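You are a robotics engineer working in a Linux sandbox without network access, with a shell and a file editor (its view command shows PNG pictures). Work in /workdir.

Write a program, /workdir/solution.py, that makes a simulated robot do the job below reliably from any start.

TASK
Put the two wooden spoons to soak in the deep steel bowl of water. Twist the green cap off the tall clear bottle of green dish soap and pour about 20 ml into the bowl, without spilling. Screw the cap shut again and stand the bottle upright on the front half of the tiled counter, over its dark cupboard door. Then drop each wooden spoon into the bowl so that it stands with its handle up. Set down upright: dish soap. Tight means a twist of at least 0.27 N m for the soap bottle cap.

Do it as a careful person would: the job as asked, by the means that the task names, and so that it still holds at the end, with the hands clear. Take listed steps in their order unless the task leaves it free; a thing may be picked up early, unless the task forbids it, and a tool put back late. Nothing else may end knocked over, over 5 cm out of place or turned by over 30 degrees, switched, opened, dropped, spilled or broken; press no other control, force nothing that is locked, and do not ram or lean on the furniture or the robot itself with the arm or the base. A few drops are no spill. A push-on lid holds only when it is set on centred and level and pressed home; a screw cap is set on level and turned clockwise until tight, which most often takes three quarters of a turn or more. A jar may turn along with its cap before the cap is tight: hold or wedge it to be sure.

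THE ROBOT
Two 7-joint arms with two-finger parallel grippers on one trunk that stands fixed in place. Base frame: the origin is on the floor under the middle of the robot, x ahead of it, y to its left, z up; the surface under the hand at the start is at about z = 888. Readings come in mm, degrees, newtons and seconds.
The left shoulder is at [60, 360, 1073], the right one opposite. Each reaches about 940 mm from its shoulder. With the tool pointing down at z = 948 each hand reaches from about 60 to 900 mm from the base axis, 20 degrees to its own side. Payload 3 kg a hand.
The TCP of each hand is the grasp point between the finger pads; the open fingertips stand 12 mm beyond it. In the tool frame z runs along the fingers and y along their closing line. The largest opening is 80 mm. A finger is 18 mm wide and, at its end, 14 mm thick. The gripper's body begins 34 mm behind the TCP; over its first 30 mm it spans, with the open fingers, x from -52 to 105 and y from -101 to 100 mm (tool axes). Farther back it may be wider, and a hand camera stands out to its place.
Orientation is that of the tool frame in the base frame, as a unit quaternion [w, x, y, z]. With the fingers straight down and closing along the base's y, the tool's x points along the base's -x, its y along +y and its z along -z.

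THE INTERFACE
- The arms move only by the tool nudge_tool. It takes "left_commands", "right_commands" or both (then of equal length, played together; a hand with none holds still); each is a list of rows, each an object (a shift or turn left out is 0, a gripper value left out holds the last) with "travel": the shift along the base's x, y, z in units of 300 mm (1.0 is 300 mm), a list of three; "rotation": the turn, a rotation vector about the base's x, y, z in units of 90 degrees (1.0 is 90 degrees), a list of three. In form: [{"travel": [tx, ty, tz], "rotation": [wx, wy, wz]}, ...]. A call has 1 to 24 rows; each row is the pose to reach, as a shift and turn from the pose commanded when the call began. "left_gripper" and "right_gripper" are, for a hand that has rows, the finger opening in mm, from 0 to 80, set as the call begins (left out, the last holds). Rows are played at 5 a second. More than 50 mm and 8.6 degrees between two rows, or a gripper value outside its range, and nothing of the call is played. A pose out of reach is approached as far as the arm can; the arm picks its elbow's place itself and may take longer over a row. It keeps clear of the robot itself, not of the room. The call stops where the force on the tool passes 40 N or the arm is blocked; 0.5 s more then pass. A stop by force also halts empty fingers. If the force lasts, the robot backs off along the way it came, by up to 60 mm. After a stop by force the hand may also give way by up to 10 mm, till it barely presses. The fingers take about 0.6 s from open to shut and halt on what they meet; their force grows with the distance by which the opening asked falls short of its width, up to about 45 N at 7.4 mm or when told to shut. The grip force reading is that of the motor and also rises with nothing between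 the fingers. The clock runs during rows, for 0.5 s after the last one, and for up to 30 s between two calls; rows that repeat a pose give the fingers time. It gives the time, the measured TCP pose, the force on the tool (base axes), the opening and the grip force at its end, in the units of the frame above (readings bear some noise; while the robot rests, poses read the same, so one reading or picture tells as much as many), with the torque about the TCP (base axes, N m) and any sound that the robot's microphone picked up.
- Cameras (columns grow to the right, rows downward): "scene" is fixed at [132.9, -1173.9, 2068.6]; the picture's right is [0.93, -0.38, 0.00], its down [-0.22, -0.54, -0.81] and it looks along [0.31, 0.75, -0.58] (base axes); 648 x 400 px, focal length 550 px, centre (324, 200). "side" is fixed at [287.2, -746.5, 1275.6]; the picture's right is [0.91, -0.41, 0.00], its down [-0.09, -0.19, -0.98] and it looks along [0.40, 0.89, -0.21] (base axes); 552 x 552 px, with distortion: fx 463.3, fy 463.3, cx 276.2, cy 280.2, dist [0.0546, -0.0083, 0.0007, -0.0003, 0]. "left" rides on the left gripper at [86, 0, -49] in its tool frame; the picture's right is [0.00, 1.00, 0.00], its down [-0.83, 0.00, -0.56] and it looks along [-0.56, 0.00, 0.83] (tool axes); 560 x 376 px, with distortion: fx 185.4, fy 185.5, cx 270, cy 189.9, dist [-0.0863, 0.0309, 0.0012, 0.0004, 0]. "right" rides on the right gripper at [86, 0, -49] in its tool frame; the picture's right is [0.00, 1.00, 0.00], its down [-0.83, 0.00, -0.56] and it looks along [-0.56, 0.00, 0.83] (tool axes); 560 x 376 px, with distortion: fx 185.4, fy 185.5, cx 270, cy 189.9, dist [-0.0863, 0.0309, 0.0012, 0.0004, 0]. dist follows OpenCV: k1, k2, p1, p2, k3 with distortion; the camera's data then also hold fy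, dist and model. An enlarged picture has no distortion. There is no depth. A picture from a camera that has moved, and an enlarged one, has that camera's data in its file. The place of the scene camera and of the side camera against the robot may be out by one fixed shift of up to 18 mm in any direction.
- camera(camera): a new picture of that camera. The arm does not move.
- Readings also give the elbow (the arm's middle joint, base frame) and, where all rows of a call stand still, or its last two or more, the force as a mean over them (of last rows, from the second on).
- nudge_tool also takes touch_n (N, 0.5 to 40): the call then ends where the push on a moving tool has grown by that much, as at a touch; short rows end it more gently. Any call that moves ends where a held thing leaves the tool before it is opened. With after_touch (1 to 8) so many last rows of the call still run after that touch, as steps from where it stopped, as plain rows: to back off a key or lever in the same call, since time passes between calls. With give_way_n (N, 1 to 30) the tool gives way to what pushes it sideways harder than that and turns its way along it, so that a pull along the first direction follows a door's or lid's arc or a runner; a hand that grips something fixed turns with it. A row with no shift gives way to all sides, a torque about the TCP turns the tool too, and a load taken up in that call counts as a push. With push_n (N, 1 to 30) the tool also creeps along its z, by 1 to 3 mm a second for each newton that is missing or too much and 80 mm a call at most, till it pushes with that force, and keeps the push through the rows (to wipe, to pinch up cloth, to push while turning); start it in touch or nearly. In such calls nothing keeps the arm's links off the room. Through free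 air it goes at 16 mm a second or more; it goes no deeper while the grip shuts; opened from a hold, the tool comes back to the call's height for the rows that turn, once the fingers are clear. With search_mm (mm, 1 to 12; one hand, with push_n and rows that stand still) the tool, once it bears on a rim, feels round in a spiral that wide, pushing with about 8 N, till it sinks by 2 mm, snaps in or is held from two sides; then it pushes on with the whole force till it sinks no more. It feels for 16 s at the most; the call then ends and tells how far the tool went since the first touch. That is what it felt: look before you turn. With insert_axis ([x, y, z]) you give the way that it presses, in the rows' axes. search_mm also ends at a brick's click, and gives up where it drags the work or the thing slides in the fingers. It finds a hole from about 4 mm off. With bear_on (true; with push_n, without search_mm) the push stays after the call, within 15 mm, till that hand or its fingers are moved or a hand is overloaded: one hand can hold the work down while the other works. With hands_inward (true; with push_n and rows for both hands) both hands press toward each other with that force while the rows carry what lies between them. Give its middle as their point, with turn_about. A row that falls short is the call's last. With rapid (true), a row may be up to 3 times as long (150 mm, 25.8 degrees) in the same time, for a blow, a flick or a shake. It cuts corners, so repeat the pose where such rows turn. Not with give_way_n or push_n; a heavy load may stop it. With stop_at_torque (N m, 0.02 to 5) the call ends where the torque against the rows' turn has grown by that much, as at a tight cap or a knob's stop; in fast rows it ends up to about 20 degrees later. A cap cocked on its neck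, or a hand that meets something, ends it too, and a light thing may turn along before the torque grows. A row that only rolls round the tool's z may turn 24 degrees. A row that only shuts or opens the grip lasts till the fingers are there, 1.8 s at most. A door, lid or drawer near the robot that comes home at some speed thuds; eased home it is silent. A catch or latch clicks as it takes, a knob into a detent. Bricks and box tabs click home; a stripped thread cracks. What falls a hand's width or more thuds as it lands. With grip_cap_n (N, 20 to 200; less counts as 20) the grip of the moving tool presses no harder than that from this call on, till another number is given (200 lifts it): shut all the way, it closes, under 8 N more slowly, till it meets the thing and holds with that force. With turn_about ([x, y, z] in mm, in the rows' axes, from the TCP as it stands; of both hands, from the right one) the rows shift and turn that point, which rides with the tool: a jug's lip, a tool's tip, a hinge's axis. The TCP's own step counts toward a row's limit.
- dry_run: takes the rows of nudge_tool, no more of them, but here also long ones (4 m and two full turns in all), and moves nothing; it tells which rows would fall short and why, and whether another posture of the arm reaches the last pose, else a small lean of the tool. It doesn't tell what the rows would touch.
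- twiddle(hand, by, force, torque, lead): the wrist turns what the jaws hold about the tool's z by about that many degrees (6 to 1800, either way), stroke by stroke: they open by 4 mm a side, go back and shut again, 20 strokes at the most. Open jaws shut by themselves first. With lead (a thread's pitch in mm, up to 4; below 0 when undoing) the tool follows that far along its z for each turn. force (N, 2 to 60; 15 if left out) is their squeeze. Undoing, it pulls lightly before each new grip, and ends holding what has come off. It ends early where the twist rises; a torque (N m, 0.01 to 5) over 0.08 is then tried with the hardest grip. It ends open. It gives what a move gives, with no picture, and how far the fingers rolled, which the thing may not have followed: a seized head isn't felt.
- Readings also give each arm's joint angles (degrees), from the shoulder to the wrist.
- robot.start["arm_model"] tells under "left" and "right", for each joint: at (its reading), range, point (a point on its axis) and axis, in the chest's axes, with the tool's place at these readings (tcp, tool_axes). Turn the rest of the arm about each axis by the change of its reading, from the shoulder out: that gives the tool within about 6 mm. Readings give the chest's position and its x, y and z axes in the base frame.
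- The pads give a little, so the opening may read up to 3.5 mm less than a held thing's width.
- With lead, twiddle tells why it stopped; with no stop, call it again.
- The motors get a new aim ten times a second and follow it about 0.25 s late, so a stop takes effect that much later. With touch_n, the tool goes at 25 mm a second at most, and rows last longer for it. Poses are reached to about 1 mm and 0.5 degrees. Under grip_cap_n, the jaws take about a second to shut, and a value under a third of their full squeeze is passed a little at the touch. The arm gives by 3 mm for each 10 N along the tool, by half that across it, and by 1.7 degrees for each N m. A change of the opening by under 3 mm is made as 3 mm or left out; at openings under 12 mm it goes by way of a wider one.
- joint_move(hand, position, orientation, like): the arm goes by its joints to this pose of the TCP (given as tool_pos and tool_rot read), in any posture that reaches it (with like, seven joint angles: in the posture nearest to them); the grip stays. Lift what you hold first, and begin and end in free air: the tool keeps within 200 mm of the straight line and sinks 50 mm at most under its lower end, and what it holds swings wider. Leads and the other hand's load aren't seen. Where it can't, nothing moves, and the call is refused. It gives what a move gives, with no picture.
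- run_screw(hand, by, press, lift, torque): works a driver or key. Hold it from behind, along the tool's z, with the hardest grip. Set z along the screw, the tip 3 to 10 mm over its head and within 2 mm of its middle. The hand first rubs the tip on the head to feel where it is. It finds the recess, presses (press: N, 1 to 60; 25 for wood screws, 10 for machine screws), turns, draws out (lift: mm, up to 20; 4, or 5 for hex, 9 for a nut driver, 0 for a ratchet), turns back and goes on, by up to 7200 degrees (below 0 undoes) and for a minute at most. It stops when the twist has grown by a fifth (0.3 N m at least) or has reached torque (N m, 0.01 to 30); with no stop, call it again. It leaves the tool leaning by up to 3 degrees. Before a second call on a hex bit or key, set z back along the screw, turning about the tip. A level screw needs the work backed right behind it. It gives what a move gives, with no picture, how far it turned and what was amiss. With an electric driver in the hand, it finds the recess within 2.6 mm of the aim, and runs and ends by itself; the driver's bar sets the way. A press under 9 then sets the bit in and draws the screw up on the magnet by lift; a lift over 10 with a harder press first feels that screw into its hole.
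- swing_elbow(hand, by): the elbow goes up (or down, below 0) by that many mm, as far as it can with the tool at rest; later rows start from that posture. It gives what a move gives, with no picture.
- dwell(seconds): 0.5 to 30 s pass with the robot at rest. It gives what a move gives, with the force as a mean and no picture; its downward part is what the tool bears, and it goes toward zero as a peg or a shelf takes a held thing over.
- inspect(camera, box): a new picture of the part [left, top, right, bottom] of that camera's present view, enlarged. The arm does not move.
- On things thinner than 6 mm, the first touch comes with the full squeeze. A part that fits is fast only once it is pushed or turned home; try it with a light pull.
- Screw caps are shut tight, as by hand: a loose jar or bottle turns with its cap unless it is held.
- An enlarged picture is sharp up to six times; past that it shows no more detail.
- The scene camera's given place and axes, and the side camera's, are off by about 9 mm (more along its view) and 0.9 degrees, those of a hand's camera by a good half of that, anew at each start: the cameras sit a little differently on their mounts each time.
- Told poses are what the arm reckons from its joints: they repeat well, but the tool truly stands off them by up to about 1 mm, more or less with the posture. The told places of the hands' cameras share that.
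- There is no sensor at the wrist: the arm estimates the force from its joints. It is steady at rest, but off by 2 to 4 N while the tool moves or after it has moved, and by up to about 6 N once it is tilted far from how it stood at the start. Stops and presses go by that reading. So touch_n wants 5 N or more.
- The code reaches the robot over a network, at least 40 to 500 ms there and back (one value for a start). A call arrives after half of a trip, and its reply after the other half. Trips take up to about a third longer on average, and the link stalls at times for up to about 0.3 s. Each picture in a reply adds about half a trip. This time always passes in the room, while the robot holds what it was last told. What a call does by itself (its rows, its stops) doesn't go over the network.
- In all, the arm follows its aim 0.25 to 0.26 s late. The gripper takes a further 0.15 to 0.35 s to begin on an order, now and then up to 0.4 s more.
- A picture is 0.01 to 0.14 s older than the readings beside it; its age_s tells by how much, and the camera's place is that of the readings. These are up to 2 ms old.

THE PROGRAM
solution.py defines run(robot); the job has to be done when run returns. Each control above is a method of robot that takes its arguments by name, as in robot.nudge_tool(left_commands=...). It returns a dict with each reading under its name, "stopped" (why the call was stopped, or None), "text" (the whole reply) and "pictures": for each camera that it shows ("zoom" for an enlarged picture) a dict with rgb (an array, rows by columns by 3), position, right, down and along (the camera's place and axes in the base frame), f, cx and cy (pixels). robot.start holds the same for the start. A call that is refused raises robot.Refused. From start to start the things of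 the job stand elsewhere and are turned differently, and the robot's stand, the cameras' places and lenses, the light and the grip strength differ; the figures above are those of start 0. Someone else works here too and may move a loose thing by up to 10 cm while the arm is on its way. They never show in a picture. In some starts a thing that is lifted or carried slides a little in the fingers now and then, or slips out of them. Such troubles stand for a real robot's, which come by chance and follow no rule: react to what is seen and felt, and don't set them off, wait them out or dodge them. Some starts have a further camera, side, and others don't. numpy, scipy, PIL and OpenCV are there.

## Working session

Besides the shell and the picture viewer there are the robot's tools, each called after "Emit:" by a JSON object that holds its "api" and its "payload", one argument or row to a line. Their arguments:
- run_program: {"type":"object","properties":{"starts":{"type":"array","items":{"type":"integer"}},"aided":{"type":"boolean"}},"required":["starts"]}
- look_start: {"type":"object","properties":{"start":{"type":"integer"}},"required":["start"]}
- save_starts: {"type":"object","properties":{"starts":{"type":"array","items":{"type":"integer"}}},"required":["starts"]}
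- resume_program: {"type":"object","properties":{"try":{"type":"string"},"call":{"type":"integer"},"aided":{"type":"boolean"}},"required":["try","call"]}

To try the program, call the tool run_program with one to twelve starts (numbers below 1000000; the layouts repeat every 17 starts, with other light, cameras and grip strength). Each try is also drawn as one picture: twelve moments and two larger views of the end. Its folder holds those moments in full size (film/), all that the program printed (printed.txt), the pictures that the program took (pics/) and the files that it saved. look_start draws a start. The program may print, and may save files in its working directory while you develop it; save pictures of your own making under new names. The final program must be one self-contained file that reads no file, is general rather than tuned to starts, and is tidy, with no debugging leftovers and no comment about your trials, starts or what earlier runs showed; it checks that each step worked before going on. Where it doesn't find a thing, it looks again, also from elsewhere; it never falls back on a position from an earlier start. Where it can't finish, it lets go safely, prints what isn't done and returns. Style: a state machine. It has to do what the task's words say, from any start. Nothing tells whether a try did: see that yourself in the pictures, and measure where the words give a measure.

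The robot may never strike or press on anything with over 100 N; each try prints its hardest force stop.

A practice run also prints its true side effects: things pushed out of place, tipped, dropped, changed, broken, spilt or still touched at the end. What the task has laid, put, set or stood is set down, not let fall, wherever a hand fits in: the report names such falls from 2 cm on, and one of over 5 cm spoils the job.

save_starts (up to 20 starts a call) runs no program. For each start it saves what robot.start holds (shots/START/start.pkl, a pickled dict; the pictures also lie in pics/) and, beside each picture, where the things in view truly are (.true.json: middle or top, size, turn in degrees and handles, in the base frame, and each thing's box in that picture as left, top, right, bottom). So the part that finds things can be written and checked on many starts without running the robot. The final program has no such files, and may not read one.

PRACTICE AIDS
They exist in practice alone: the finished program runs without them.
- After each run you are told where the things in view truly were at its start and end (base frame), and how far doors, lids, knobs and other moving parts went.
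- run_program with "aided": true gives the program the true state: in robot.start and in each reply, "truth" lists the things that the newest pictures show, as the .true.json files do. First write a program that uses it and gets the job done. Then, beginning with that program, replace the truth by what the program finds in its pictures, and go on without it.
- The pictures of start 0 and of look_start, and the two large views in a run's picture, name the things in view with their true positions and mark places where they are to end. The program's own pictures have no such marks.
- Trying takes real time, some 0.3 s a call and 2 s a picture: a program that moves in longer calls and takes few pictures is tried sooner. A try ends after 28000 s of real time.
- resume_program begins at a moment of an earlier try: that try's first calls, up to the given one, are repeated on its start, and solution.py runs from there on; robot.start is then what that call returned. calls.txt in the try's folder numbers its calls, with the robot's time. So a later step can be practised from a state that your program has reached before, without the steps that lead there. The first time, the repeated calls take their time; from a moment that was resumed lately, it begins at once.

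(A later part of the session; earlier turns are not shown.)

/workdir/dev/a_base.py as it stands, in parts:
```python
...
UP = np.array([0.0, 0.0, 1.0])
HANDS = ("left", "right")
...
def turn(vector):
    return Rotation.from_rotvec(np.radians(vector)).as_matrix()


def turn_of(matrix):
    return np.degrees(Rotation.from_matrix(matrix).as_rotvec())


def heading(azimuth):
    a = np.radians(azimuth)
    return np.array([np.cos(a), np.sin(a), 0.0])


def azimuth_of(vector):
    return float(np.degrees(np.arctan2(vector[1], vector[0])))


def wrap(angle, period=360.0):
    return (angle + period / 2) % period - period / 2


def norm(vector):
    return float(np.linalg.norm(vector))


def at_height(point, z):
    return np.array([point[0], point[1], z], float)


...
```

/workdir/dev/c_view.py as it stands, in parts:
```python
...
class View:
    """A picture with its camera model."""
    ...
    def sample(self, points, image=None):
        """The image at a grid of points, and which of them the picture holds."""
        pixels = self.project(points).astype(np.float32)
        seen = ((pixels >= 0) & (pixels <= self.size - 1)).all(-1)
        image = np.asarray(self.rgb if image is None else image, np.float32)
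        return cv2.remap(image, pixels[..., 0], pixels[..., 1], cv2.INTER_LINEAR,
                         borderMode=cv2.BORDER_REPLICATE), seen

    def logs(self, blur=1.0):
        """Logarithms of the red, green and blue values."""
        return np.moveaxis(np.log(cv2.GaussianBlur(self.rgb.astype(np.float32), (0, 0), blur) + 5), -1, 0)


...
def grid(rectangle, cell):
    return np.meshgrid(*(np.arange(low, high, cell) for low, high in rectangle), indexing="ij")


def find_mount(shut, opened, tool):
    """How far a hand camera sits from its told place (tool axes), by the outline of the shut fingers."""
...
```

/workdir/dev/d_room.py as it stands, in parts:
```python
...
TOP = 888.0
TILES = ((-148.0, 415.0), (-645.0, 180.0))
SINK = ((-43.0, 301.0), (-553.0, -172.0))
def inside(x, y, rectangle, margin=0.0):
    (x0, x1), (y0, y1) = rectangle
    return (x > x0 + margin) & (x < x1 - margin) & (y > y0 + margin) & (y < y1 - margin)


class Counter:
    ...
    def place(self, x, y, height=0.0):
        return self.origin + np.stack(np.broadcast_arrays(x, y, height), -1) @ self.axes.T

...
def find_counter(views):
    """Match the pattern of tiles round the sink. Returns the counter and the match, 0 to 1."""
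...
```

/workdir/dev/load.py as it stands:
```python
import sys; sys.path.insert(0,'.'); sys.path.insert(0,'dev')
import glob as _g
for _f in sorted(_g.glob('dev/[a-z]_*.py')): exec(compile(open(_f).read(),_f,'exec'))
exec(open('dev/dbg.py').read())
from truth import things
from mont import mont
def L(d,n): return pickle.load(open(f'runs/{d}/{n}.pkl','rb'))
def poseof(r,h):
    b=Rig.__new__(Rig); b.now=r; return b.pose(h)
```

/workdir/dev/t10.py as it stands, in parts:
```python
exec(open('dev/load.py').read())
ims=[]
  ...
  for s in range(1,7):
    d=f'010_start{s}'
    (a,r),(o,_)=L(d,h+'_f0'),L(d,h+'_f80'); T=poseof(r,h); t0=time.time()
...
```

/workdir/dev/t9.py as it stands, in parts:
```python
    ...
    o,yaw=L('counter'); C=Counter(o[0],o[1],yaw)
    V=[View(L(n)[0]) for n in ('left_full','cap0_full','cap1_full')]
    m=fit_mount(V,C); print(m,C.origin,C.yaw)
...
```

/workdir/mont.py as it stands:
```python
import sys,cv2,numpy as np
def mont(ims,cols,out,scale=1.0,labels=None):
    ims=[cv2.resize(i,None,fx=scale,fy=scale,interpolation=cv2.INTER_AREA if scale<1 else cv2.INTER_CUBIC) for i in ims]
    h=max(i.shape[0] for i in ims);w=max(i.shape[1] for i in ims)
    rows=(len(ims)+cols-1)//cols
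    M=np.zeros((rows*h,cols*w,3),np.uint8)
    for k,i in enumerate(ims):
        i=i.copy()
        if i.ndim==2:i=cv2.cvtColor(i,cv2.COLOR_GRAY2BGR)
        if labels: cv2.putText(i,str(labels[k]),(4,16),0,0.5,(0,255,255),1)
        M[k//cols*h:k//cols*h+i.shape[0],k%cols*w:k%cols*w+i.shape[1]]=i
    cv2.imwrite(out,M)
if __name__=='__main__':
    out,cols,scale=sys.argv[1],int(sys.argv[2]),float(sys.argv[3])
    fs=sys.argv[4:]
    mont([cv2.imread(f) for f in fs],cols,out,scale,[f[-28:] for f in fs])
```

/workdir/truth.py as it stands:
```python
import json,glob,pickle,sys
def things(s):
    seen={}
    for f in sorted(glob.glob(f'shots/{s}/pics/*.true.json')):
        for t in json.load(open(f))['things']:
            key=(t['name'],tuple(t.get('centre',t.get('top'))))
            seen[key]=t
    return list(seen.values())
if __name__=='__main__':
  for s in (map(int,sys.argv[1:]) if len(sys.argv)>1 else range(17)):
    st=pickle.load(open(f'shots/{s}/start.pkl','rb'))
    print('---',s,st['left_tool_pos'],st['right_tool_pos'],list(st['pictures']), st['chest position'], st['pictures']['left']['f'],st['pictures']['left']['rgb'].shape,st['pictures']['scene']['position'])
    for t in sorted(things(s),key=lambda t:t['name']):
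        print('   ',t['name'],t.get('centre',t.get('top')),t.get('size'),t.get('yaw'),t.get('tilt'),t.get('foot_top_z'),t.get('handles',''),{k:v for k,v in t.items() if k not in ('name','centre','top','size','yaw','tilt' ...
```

View /workdir/v/a.png

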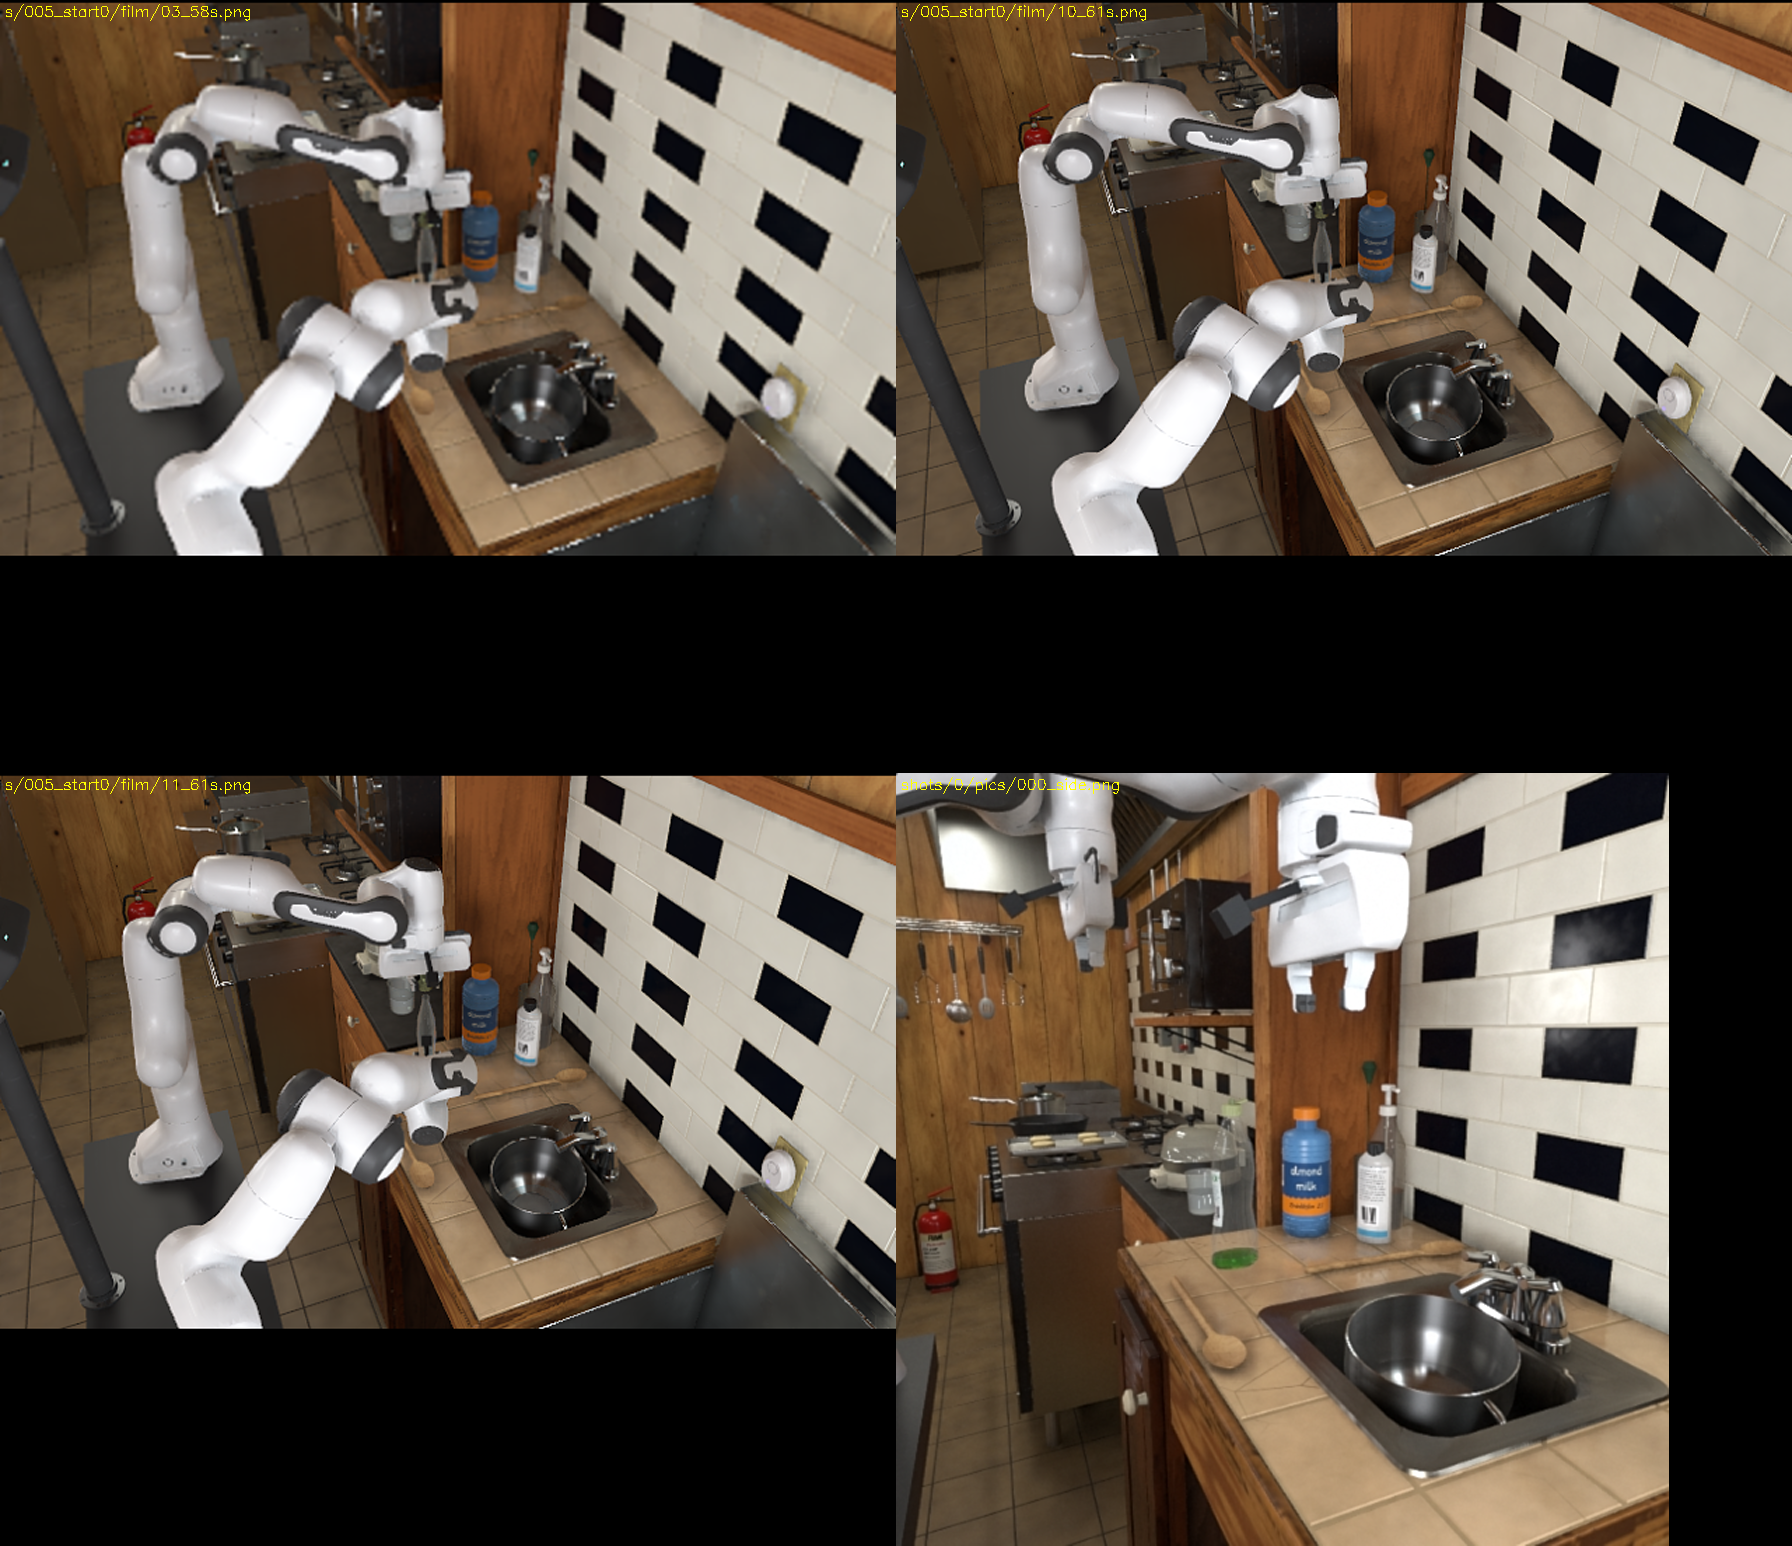

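```bash
cd /workdir; cat >> dev/load.py <<'E'
_m={}
def mountof(d,h):
    import os
    f=f'runs/{d}/{h}_mount.pkl'
    if not os.path.exists(f):
        (a,r),(o,_)=L(d,h+'_f0'),L(d,h+'_f80'); pickle.dump(find_mount(View(a),View(o),poseof(r,h))[0],open(f,'wb'))
    return pickle.load(open(f,'rb'))
def LV(d,n,h):
    p,r=L(d,n); return View(p,poseof(r,h)[1]@mountof(d,h))
def counterof(d):
    o,yaw=L(d,'counter'); return Counter(o[0],o[1],yaw)
def u8(a,k,o=128): return np.clip(o+a*k,0,255).astype(np.uint8)[::-1,::-1].copy()
E
cat > dev/t11.py <<'E'
exec(open('dev/load.py').read())
ims=[]
for s,n,h in ((1,'right_full','right'),(4,'left_full','left'),(6,'left_far','left'),(5,'right_near','right')):
    d=f'010_start{s}'; v=LV(d,n,h); C=counterof(d)
    x,y=grid(((-180.,420.),(-660.,200.)),1.5); P=C.place(x,y,7)
    r,g,b=(v.sample(P,c)[0] for c in v.logs(.7))
    hp=lambda a:a-ndimage.median_filter(a[::4,::4],15).repeat(4,0).repeat(4,1)[:a.shape[0],:a.shape[1]]
    ims+=[u8(hp(r),500),u8(hp(r-b),700),u8(hp(r-g),1400)]
mont(ims,3,'v/a.png')
E
python3 dev/t11.py
```

```text
(no output)
```

View /workdir/v/a.png

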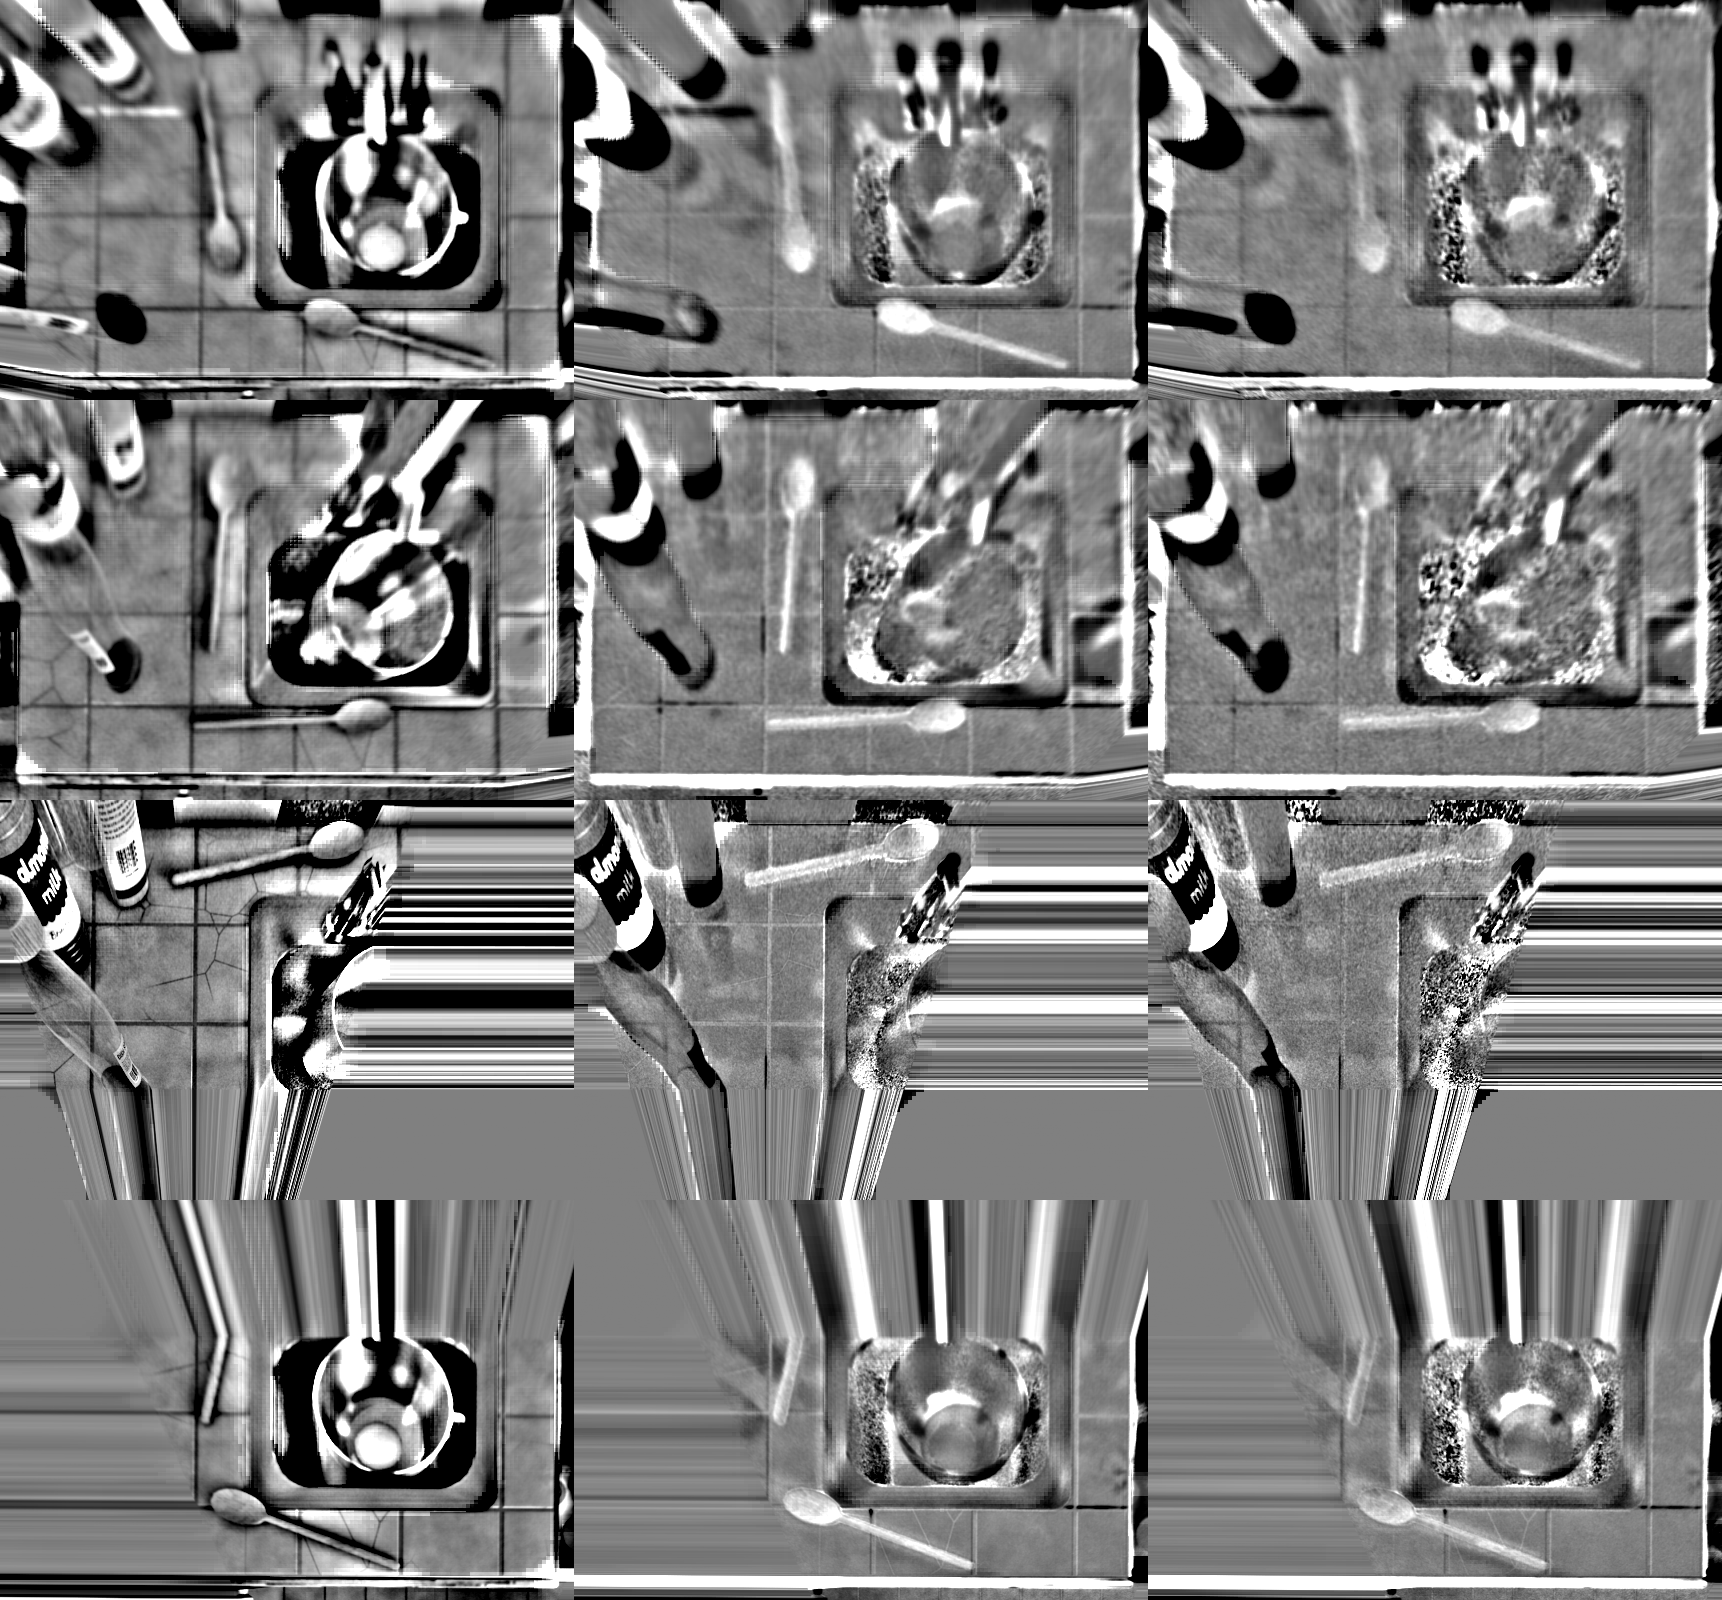

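```bash
cd /workdir; cat > dev/e_spoons.py <<'E'


# ---------------------------------------------------------------- finding the spoons

SPOON, HEAD, HEAD_WIDTH, HANDLE = 299.0, 78.0, 48.0, 12.0    # length, head's length, widths
AREA = ((-200.0, 440.0), (-680.0, 215.0))


class Spoon:
    """A spoon by the tip of its head and the direction from its handle to that tip."""

    def __init__(self, tip, way, match=1.0):
        self.tip, self.way, self.match = tip, way, match

    def at(self, distance):
        return self.tip - np.multiply.outer(distance, self.way)


def tile_colour(view, counter):
    x, y = grid(TILES, 8.0)
    colour, seen = view.sample(counter.place(x, y), np.dstack(view.logs()))
    colour = colour[seen & ~inside(x, y, SINK, -10)]
    red, _, blue = colour.T
    return np.median(colour[(red - blue > 0.25) & (red > np.median(red) - 0.5)], 0)


def wood_map(views, counter, cell):
    """How much deeper in colour than the tiles round it each place of the counter is, 0 to 1."""
    x, y = grid(AREA, cell)
    points, total, weights = counter.place(x, y, 7.0), 0.0, 1e-6
    for view in views:
        colour, seen = view.sample(points, np.dstack(view.logs(0.8)) - tile_colour(view, counter))
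        red, green, blue = np.moveaxis(colour, -1, 0)
        depth = red - blue
        plain = seen & (depth > -0.2) & (depth < 0.4) & (red > -0.8) & (abs(red - green - 0.4 * depth) < 0.07)
        depth = cv2.GaussianBlur(np.where(plain, np.maximum(depth, -0.03), 0).astype(np.float32), (0, 0), 1.5 / cell)
        size = int(66 / cell) | 1
        ground = cv2.morphologyEx(cv2.GaussianBlur(depth, (0, 0), 4 / cell), cv2.MORPH_OPEN, np.ones((size, size)))
        reach = np.linalg.norm(points - view.eye, axis=-1)
        weight = plain * (view.lens[0, 0] * (view.eye[2] - TOP) / reach ** 2) ** 2
        total, weights = total + weight * np.clip((depth - ground) / 0.12, 0, 1), weights + weight
    return (total / weights * inside(x, y, ((-150, 425), (-650, 185)))).astype(np.float32)


def spoon_pattern(back, across):
    """Weights for places behind and beside a spoon's tip: positive on it, negative round it."""
    def body(margin):
        head = np.hypot((back - HEAD / 2) / (HEAD / 2 + margin), across / (HEAD_WIDTH / 2 + margin)) < 1
        return head | ((back > HEAD / 2) & (back < SPOON + margin) & (abs(across) < HANDLE / 2 + margin))

    weight = np.where(back > HEAD, 1.0, 0.5)
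    on, beside = body(0) * weight, (body(13) & ~body(2)) * weight
    return on / on.sum() - beside / beside.sum()


def find_spoons(views, counter, count):
    """Up to count spoons that lie on the counter, the clearest first."""
    fine, coarse, pad = 1.25, 2.5, 68
    wood, corner = wood_map(views, counter, fine), np.array(AREA)[:, 0]
    back, across = grid(((-15, SPOON + 15), (-40, 40.1)), fine)
    pattern = spoon_pattern(back, across)
    back, across, pattern = (values[pattern != 0] for values in (back, across, pattern))
    dx, dy = grid([(-pad * coarse, pad * coarse + 1)] * 2, coarse)

    def places(x, y, yaw):
        offsets = np.outer(SPOON / 2 - back, heading(yaw)) + np.outer(across, heading(yaw + 90))
        return ((offsets[:, :2] + [x, y] - corner) / fine).T

    spoons = []
    for _ in range(count):
        small, best = np.pad(cv2.GaussianBlur(wood, (0, 0), 1.0)[::2, ::2], pad), (-1.0,)
        for yaw in range(0, 360, 3):
            c, s, _ = heading(yaw)
            turned = spoon_pattern(SPOON / 2 - dx * c - dy * s, dy * c - dx * s).astype(np.float32)
            match = cv2.matchTemplate(small, turned, cv2.TM_CCORR)
            index = np.unravel_index(np.argmax(match), match.shape)
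            best = max(best, (match[index], *(corner + np.array(index) * coarse), yaw))
        fit = optimize.minimize(lambda pose: -pattern @ ndimage.map_coordinates(wood, places(*pose), order=1),
                                best[1:], method="Nelder-Mead",
                                options={"initial_simplex": best[1:] + np.eye(4, 3) * [3, 3, 1.5], "xatol": 0.1})
        if -fit.fun < 0.3:
            break
        way = heading(fit.x[2] + counter.yaw)
        spoons.append(Spoon(counter.place(*fit.x[:2], HANDLE / 2) + way * SPOON / 2, way, -fit.fun))
        taken = np.zeros(wood.shape, np.uint8)
        taken[tuple(np.clip(places(*fit.x)[:, pattern > 0].round().astype(int).T, 0, np.array(wood.shape) - 1).T)] = 1
        wood = wood * (cv2.dilate(taken, np.ones((9, 9))) == 0)
    return spoons
E
cat > dev/t12.py <<'E'
exec(open('dev/load.py').read())
ims=[]
for s in range(1,7):
    d=f'010_start{s}'; C=counterof(d)
    T=[t for t in things(s) if t['name']=='wooden spoon']
    for names in (('left_full','right_full'),('left_near','left_far','right_near','right_far')):
        V=[LV(d,n,n.split('_')[0]) for n in names]; t0=time.time()
        S=find_spoons(V,C,3); out=[]
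        for sp in S:
            c=sp.at(149.5); t=min(T,key=lambda t:norm(c-t['centre'])); e=c-t['centre']; h=heading(t['yaw'])
            out.append('%.2f al %.1f ac %.1f yaw %.1f'%(sp.match,e@h,e@np.cross(UP,h),wrap(azimuth_of(sp.way)-t['yaw'])))
        print(s,len(names),out,'%.1f'%(time.time()-t0))
        ims.append(u8(wood_map(V,C,2.0),255,0))
mont(ims,4,'v/a.png')
E
python3 dev/t12.py
```

```text
1 2 ['0.69 al -0.0 ac 1.4 yaw -0.4', '0.60 al -1.5 ac 3.2 yaw -0.4'] 1.4
1 4 ['0.74 al -1.6 ac 3.1 yaw -0.5', '0.73 al 0.5 ac 0.5 yaw -0.5', '0.47 al -155.2 ac -330.4 yaw -74.0'] 1.5
2 2 ['0.57 al -3.5 ac 1.5 yaw -0.3', '0.56 al -0.5 ac -1.2 yaw 0.2', '0.59 al -388.1 ac -31.8 yaw 180.0'] 1.4
2 4 ['0.67 al -4.5 ac 1.1 yaw -0.8', '0.63 al 0.7 ac -0.1 yaw -0.5', '0.41 al 269.7 ac 298.8 yaw 90.0'] 1.6
3 2 ['0.61 al -0.1 ac -1.2 yaw -0.1', '0.57 al -3.4 ac 0.1 yaw -0.6', '0.47 al -1.0 ac 65.8 yaw 167.2'] 1.5
3 4 ['0.72 al -0.8 ac 0.3 yaw -1.0', '0.62 al -6.6 ac -0.1 yaw -0.0', '0.37 al -199.9 ac -193.2 yaw -102.1'] 1.7
4 2 ['0.63 al -0.3 ac -3.7 yaw -0.0', '0.57 al -11.5 ac -0.4 yaw 0.2', '0.42 al 243.8 ac -100.3 yaw 176.7'] 1.4
4 4 ['0.75 al -9.4 ac -1.1 yaw 0.0', '0.66 al -0.1 ac -3.2 yaw 0.1', '0.45 al 406.7 ac 227.8 yaw 88.0'] 1.2
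5 2 ['0.68 al 2.8 ac -2.5 yaw -0.5', '0.49 al -18.9 ac 2.3 yaw -1.1'] 2.9
5 4 ['0.72 al 1.7 ac -2.8 yaw -0.5', '0.67 al 1.7 ac 2.1 yaw -0.2', '0.45 al -261.3 ac -382.2 yaw -70.4'] 2.0
6 2 ['0.68 al -3.0 ac 2.2 yaw 1.0', '0.31 al -4.1 ac 0.8 yaw 6.2', '0.38 al 3.6 ac -18.8 yaw 3.1'] 2.3
6 4 ['0.75 al -2.4 ac 2.4 yaw 1.2', '0.39 al -3.5 ac -7.5 yaw -0.4', '0.40 al 322.1 ac 199.2 yaw 78.8'] 2.5
```

View /workdir/v/a.png

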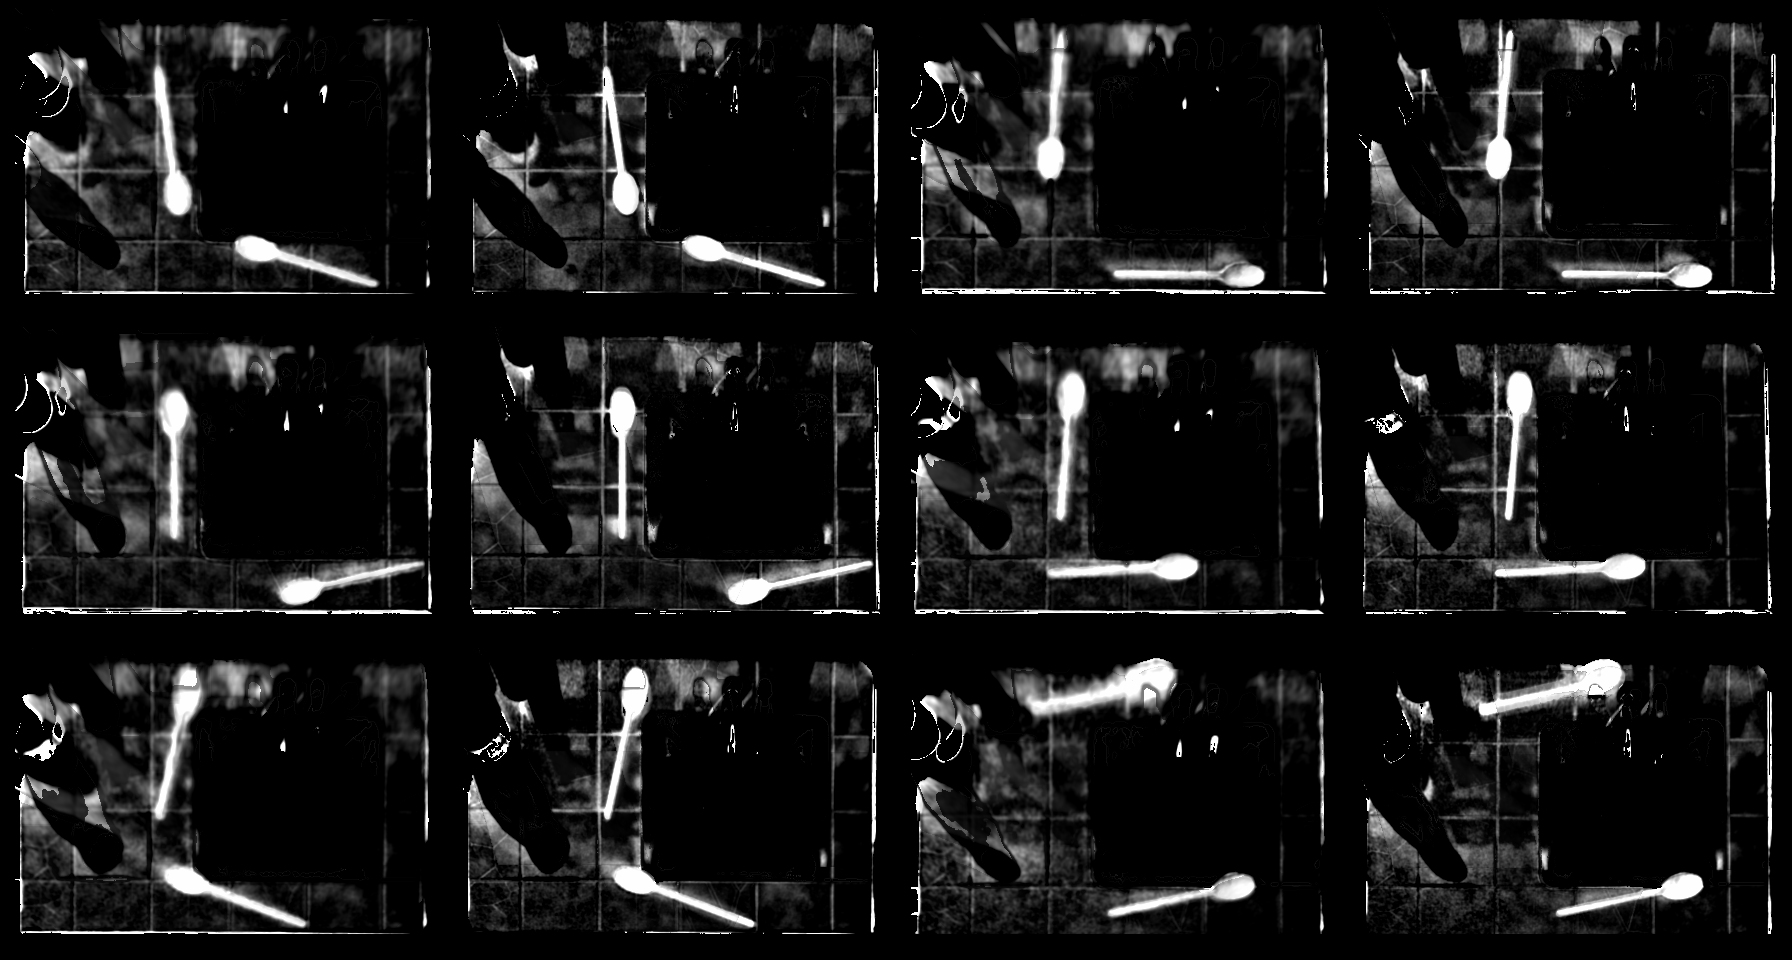

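```bash
cd /workdir; python3 - <<'E'
s=open('dev/e_spoons.py').read()
i=s.index('def wood_map')
s=s[:i]+'''def wood_map(views, counter, cell):
    """How much deeper in colour than the tiles round it each place of the counter is, 0 to 1."""
    def blur(image, width):
        small = cv2.resize(image.astype(np.float32), None, fx=0.25, fy=0.25, interpolation=cv2.INTER_AREA)
        return cv2.resize(cv2.GaussianBlur(small, (0, 0), width / cell / 4), image.shape[::-1])

    x, y = grid(AREA, cell)
    points, total, weights = counter.place(x, y, 7.0), 0.0, 1e-6
    for view in views:
        colour, seen = view.sample(points, np.dstack(view.logs(0.8)) - tile_colour(view, counter))
        red, green, blue = np.moveaxis(colour, -1, 0)
        depth = red - blue
        plain = seen & (depth > -0.13) & (depth < 0.4) & (red > -0.8) & (abs(red - green - 0.4 * depth) < 0.07)
        plain &= ~ndimage.binary_dilation((depth > 0.4) & ~inside(x, y, SINK), iterations=int(5 / cell))
        ground = 0.0
        for _ in range(4):
            ground = blur(plain * np.clip(depth, ground - 0.05, ground + 0.04), 25) / (blur(plain, 25) + 0.02)
        reach = np.linalg.norm(points - view.eye, axis=-1)
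        weight = plain * (view.lens[0, 0] * (view.eye[2] - TOP) / reach ** 2) ** 2
        total, weights = total + weight * np.clip((depth - ground) / 0.12, 0, 1), weights + weight
    return (total / weights * inside(x, y, TILES, -15)).astype(np.float32)


def spoon_patterns(back, across):
    """Weights for head and handle at places behind and beside the tip: positive on, negative round them."""
    def body(margin):
        head = np.hypot((back - HEAD / 2) / (HEAD / 2 + margin), across / (HEAD_WIDTH / 2 + margin)) < 1
        return head | ((back > HEAD / 2) & (back < SPOON + margin) & (abs(across) < HANDLE / 2 + margin))

    on, beside = body(0), body(13) & ~body(2)
    return np.array([(on & part) / (on & part).sum() - (beside & part) / (beside & part).sum()
                     for part in (back < HEAD, back >= HEAD)], np.float32)


def find_spoons(views, counter, count):
    """Up to count spoons that lie on the counter, the clearest first."""
    fine, coarse, pad = 1.25, 2.5, 68
    wood, corner = wood_map(views, counter, fine), np.array(AREA)[:, 0]
    back, across = grid(((-15, SPOON + 15), (-40, 40.1)), fine)
    patterns = spoon_patterns(back, across)
    used = patterns.any(0)
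    back, across, patterns = back[used], across[used], patterns[:, used]
    dx, dy = grid([(-pad * coarse, pad * coarse + 1)] * 2, coarse)

    def cells(x, y, yaw):
        offsets = np.outer(SPOON / 2 - back, heading(yaw)) + np.outer(across, heading(yaw + 90))
        return ((offsets[:, :2] + [x, y] - corner) / fine).T

    def matches(pose):
        return patterns @ ndimage.map_coordinates(wood, cells(*pose), order=1)

    spoons = []
    for _ in range(count):
        small, best = np.pad(cv2.GaussianBlur(wood, (0, 0), 1.0)[::2, ::2], pad), (-1.0,)
        for yaw in range(0, 360, 3):
            c, s, _ = heading(yaw)
            head, handle = (cv2.matchTemplate(small, pattern, cv2.TM_CCORR)
                            for pattern in spoon_patterns(SPOON / 2 - dx * c - dy * s, dy * c - dx * s))
            match = np.maximum(head, 0) * np.maximum(handle, 0)
            index = np.unravel_index(np.argmax(match), match.shape)
            best = max(best, (match[index], *(corner + np.array(index) * coarse), yaw))
        pose = optimize.minimize(lambda pose: -matches(pose).sum(), best[1:], method="Nelder-Mead",
                                 options={"initial_simplex": best[1:] + np.eye(4, 3) * [3, 3, 1.5], "xatol": 0.1}).x
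        if matches(pose).min() < 0.28:
            break
        way = heading(pose[2] + counter.yaw)
        spoons.append(Spoon(counter.place(*pose[:2], HANDLE / 2) + way * SPOON / 2, way, matches(pose).min()))
        taken = np.zeros(wood.shape, np.uint8)
        taken[tuple(np.clip(cells(*pose).T[patterns.max(0) > 0].round(), 0, np.array(wood.shape) - 1).astype(int).T)] = 1
        wood = wood * (cv2.dilate(taken, np.ones((9, 9))) == 0)
    return spoons
'''
open('dev/e_spoons.py','w').write(s)
E
sed -i 's/< 0.28:/< 0.1:/' dev/e_spoons.py; python3 dev/t12.py;  sed -i 's/< 0.1:/< 0.28:/' dev/e_spoons.py
```

```text
1 2 ['0.69 al -0.1 ac 2.8 yaw -0.1', '0.67 al -0.6 ac 1.2 yaw -0.2', '0.23 al -113.3 ac 37.1 yaw 15.3'] 2.5
1 4 ['0.81 al -2.1 ac 2.9 yaw -0.4', '0.82 al -0.7 ac 0.5 yaw -0.4', '0.22 al -188.5 ac -209.9 yaw -74.0'] 2.6
2 2 ['0.61 al -0.1 ac -1.2 yaw 0.5', '0.52 al -2.2 ac 2.6 yaw -0.3', '0.35 al 130.2 ac -38.2 yaw 178.5'] 2.0
2 4 ['0.71 al -0.3 ac -0.1 yaw -0.3', '0.67 al -3.4 ac 1.4 yaw -0.8', '0.23 al 268.5 ac 142.5 yaw 89.9'] 2.2
3 2 ['0.56 al -1.4 ac -1.5 yaw 0.1', '0.60 al -0.7 ac 0.3 yaw -1.0', '0.40 al 3.4 ac 74.4 yaw -13.3'] 2.4
3 4 ['0.79 al 1.7 ac 0.2 yaw -1.0', '0.61 al -2.0 ac -0.2 yaw 0.1', '0.22 al -113.2 ac -181.5 yaw 76.2'] 2.0
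4 2 ['0.64 al 0.7 ac -3.4 yaw -0.6', '0.63 al -10.7 ac -0.9 yaw -0.4', '0.36 al 249.3 ac -110.7 yaw -2.7'] 1.8
4 4 ['0.80 al -10.0 ac -1.1 yaw -0.1', '0.72 al -0.1 ac -3.4 yaw -0.1', '0.20 al 402.1 ac 80.3 yaw 88.2'] 2.1
5 2 ['0.73 al 2.9 ac -2.6 yaw -0.3', '0.54 al 3.7 ac 2.3 yaw -1.0', '0.29 al -239.1 ac -11.4 yaw 18.8'] 2.0
5 4 ['0.79 al 1.5 ac -2.9 yaw -0.5', '0.72 al 7.0 ac 2.3 yaw -0.3', '0.21 al -303.2 ac -261.8 yaw -70.8'] 2.3
6 2 ['0.65 al -1.3 ac 1.9 yaw 0.4', '0.35 al 2.8 ac -7.7 yaw -1.5', '0.19 al 322.5 ac 200.7 yaw -100.5'] 2.0
6 4 ['0.75 al -2.0 ac 2.2 yaw 0.9', '0.46 al 1.7 ac -6.8 yaw -0.7', '0.21 al 290.5 ac 42.3 yaw 79.1'] 2.5
```

```bash
cd /workdir; sed -i 's/< 0.28:/< 0.33:/' dev/e_spoons.py; cat > dev/f_things.py <<'E'


# ---------------------------------------------------------------- finding the bottle and the bowl

CAP_RADIUS, CAP_LOW, CAP_HIGH = 15.2, 252.5, 267.5    # heights are over the bottle's foot
OVAL = 0.61                                           # the bottle's depth to its width
INSIDE = ([1.2, 10.0, 50.0, 100.0], [32.0, 39.5, 40.0, 31.0])    # heights, and half the inner width there
RIM_RADIUS, BOWL_DEPTH = 99.0, 143.0
RING = np.array([heading(a) for a in range(0, 360, 5)])


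def greenness(view, counter):
    """Above 0 where a picture is greener than the tiles and not blue, grey or white."""
    red, green, blue = view.logs(0.8) - tile_colour(view, counter)[:, None, None]
    return green - red - np.maximum(blue - red, 0) * np.where(blue > green, 1.0, 0.45)


def best_place(centre, reach, cell, score):
    """The place in a level square round centre that scores highest, and its score."""
    x, y = grid([(-reach, reach + cell / 2)] * 2, cell)
    places = centre + np.stack([x, y, 0 * x], -1).reshape(-1, 1, 3)
    scores = score(places)
    return places[np.argmax(scores), 0], float(scores.max())


def find_foot(views, counter, centre, reach):
    """Where all the views see green soap just over the counter."""
    images = [np.clip(greenness(view, counter) / 0.12, 0, 1) for view in views]
    disc = np.concatenate([RING[::9] * 7, RING[::6] * 17]) + 8 * UP

    def score(places):
        samples = [view.sample(places + disc, image) for view, image in zip(views, images)]
        return np.min([(green * seen).mean(1) for green, seen in samples], 0)

    foot, match = best_place(at_height(centre, TOP), reach, 4.0, score)
    return foot if match > 0.4 else None


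def find_cap(view, counter, foot, reach, low=CAP_LOW):
    """Fit the cap's outline. Returns the point under it at the height of foot, and the match."""
    image = np.clip(greenness(view, counter) / 0.15, 0, 1)
    away = (RING @ (foot - view.eye) > 0)[:, None]
    edge = RING * CAP_RADIUS + UP * (low + away * (CAP_HIGH - CAP_LOW))
    match = 0.0
    for reach, cell, gap in ((reach, 2.0, 3.0), (4.0, 0.25, 0.8)):
        def score(places):
            (inner, seen), (outer, _) = (view.sample(places + edge + RING * side, image) for side in (-gap, gap))
            return ((inner - outer) * seen).mean(1)

        foot, match = best_place(foot, reach, cell, score)
    return foot, match


def oval(yaw):
    return (RING * [1, OVAL, 1]) @ turn([0, 0, yaw]).T


def find_yaw(view, counter, foot):
    """The direction of the bottle's width, by the outline of its soap seen from above."""
    image = np.clip(greenness(view, counter) / 0.1, 0, 1)
    matches = []
    for yaw in range(0, 180, 2):
        def score(places):
            inner, outer = (view.sample(places + oval(yaw) * size + 8 * UP, image)[0] for size in (36, 45))
            return (inner - outer).mean(1)

        matches.append(best_place(foot, 9.0, 1.5, score)[1])
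    weights = np.maximum(matches - 0.9 * np.max(matches), 0) + 1e-9
    return azimuth_of(weights @ [heading(a) for a in range(0, 360, 4)]) / 2, max(matches)


class Bowl:
    def __init__(self, centre, tilt):
        self.centre, self.axes = centre, turn([*tilt, 0])
        self.bottom = centre - BOWL_DEPTH * self.axes[:, 2]

    def rim(self, radius=RIM_RADIUS):
        return self.centre + radius * RING @ self.axes.T


def find_bowl(views, counter):
    """Fit a circle to the bowl's rim, a thin bright line in the sink."""
    ridges = []
    for view in views:
        pixel = norm(view.eye - counter.place(*np.mean(SINK, 1))) / view.lens[0, 0]
        bright = view.logs(0.8)[1]
        size = int(9 / pixel) | 1
        ridge = cv2.morphologyEx(bright, cv2.MORPH_TOPHAT, np.ones((size, size)))
        ridges.append(cv2.GaussianBlur(np.minimum(ridge / 0.4, 1), (0, 0), 1.5 / pixel))

    def score(rims):
        return np.mean([view.sample(rims, ridge)[0].mean(1) for view, ridge in zip(views, ridges)], 0)

    best = (0.0,)
    for height in range(5, 45, 5):
        for tilt in ((0, 0), (8, 0), (-8, 0), (0, 8), (0, -8)):
            ring = Bowl(np.zeros(3), tilt).rim()
            centre, match = best_place(counter.place(*np.mean(SINK, 1), height), 60, 3.0, lambda c: score(c + ring))
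            best = max(best, (match, *centre, *tilt))
    fit = optimize.minimize(lambda v: -score(Bowl(v[:3], v[3:]).rim()[None])[0], best[1:], method="Nelder-Mead",
                            options={"initial_simplex": best[1:] + 2 * np.eye(6, 5), "xatol": 0.1})
    return Bowl(fit.x[:3], fit.x[3:]), -fit.fun
E
cat > dev/t13.py <<'E'
exec(open('dev/load.py').read())
ims=[]
for s in range(1,7):
    d=f'010_start{s}'; T={t['name']:t for t in things(s)}; G=np.array(T['tiled counter'].get('centre',T['tiled counter'].get('top')))
    V=[LV(d,h+'_full',h) for h in HANDS]
    C,m=find_counter(V[1:]); print(s,'counter',C.origin-G,C.yaw,'%.2f'%m)
    B=at_height(T['dish soap bottle']['centre'],TOP); t0=time.time()
    f=find_foot(V,C,C.place(0,0),200); print('  foot',f-B,'%.1f'%(time.time()-t0))
    for k in (0,1):
        c,m=find_cap(LV(d,'cap%d_full'%k,'left'),C,f,110); c2,m2=find_cap(LV(d,'cap%d'%k,'left'),C,c,10); print('  cap',c-B,'%.2f'%m,c2-B,'%.2f'%m2,'%.1f'%(time.time()-t0))
    y,m=find_yaw(LV(d,'foot','left'),C,c2); print('  yaw %.1f %.2f %.1f'%(wrap(y-T['dish soap bottle']['yaw'],180),m,time.time()-t0))
    for VV in (V,[LV(d,'right_far','right'),V[0]],[LV(d,'right_far','right')]):
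        b,m=find_bowl(VV,C); print('  bowl',b.centre-G,turn_of(b.axes),b.bottom-G,'%.2f %.1f'%(m,time.time()-t0))
    ims+=[u8(greenness(v,C),500)[::-1,::-1] for v in (V[0],LV(d,'cap0','left'),LV(d,'foot','left'))]
mont(ims,6,'v/a.png',0.55)
E
python3 dev/t13.py
```

```text
1 counter [-2.  2.  0.] 0.0 0.86Traceback (most recent call last):
  File "/workdir/dev/t13.py", line 8, in <module>
    f=find_foot(V,C,C.place(0,0),200); print('  foot',f-B,'%.1f'%(time.time()-t0))
                                                      ~^~
TypeError: unsupported operand type(s) for -: 'NoneType' and 'float'
```

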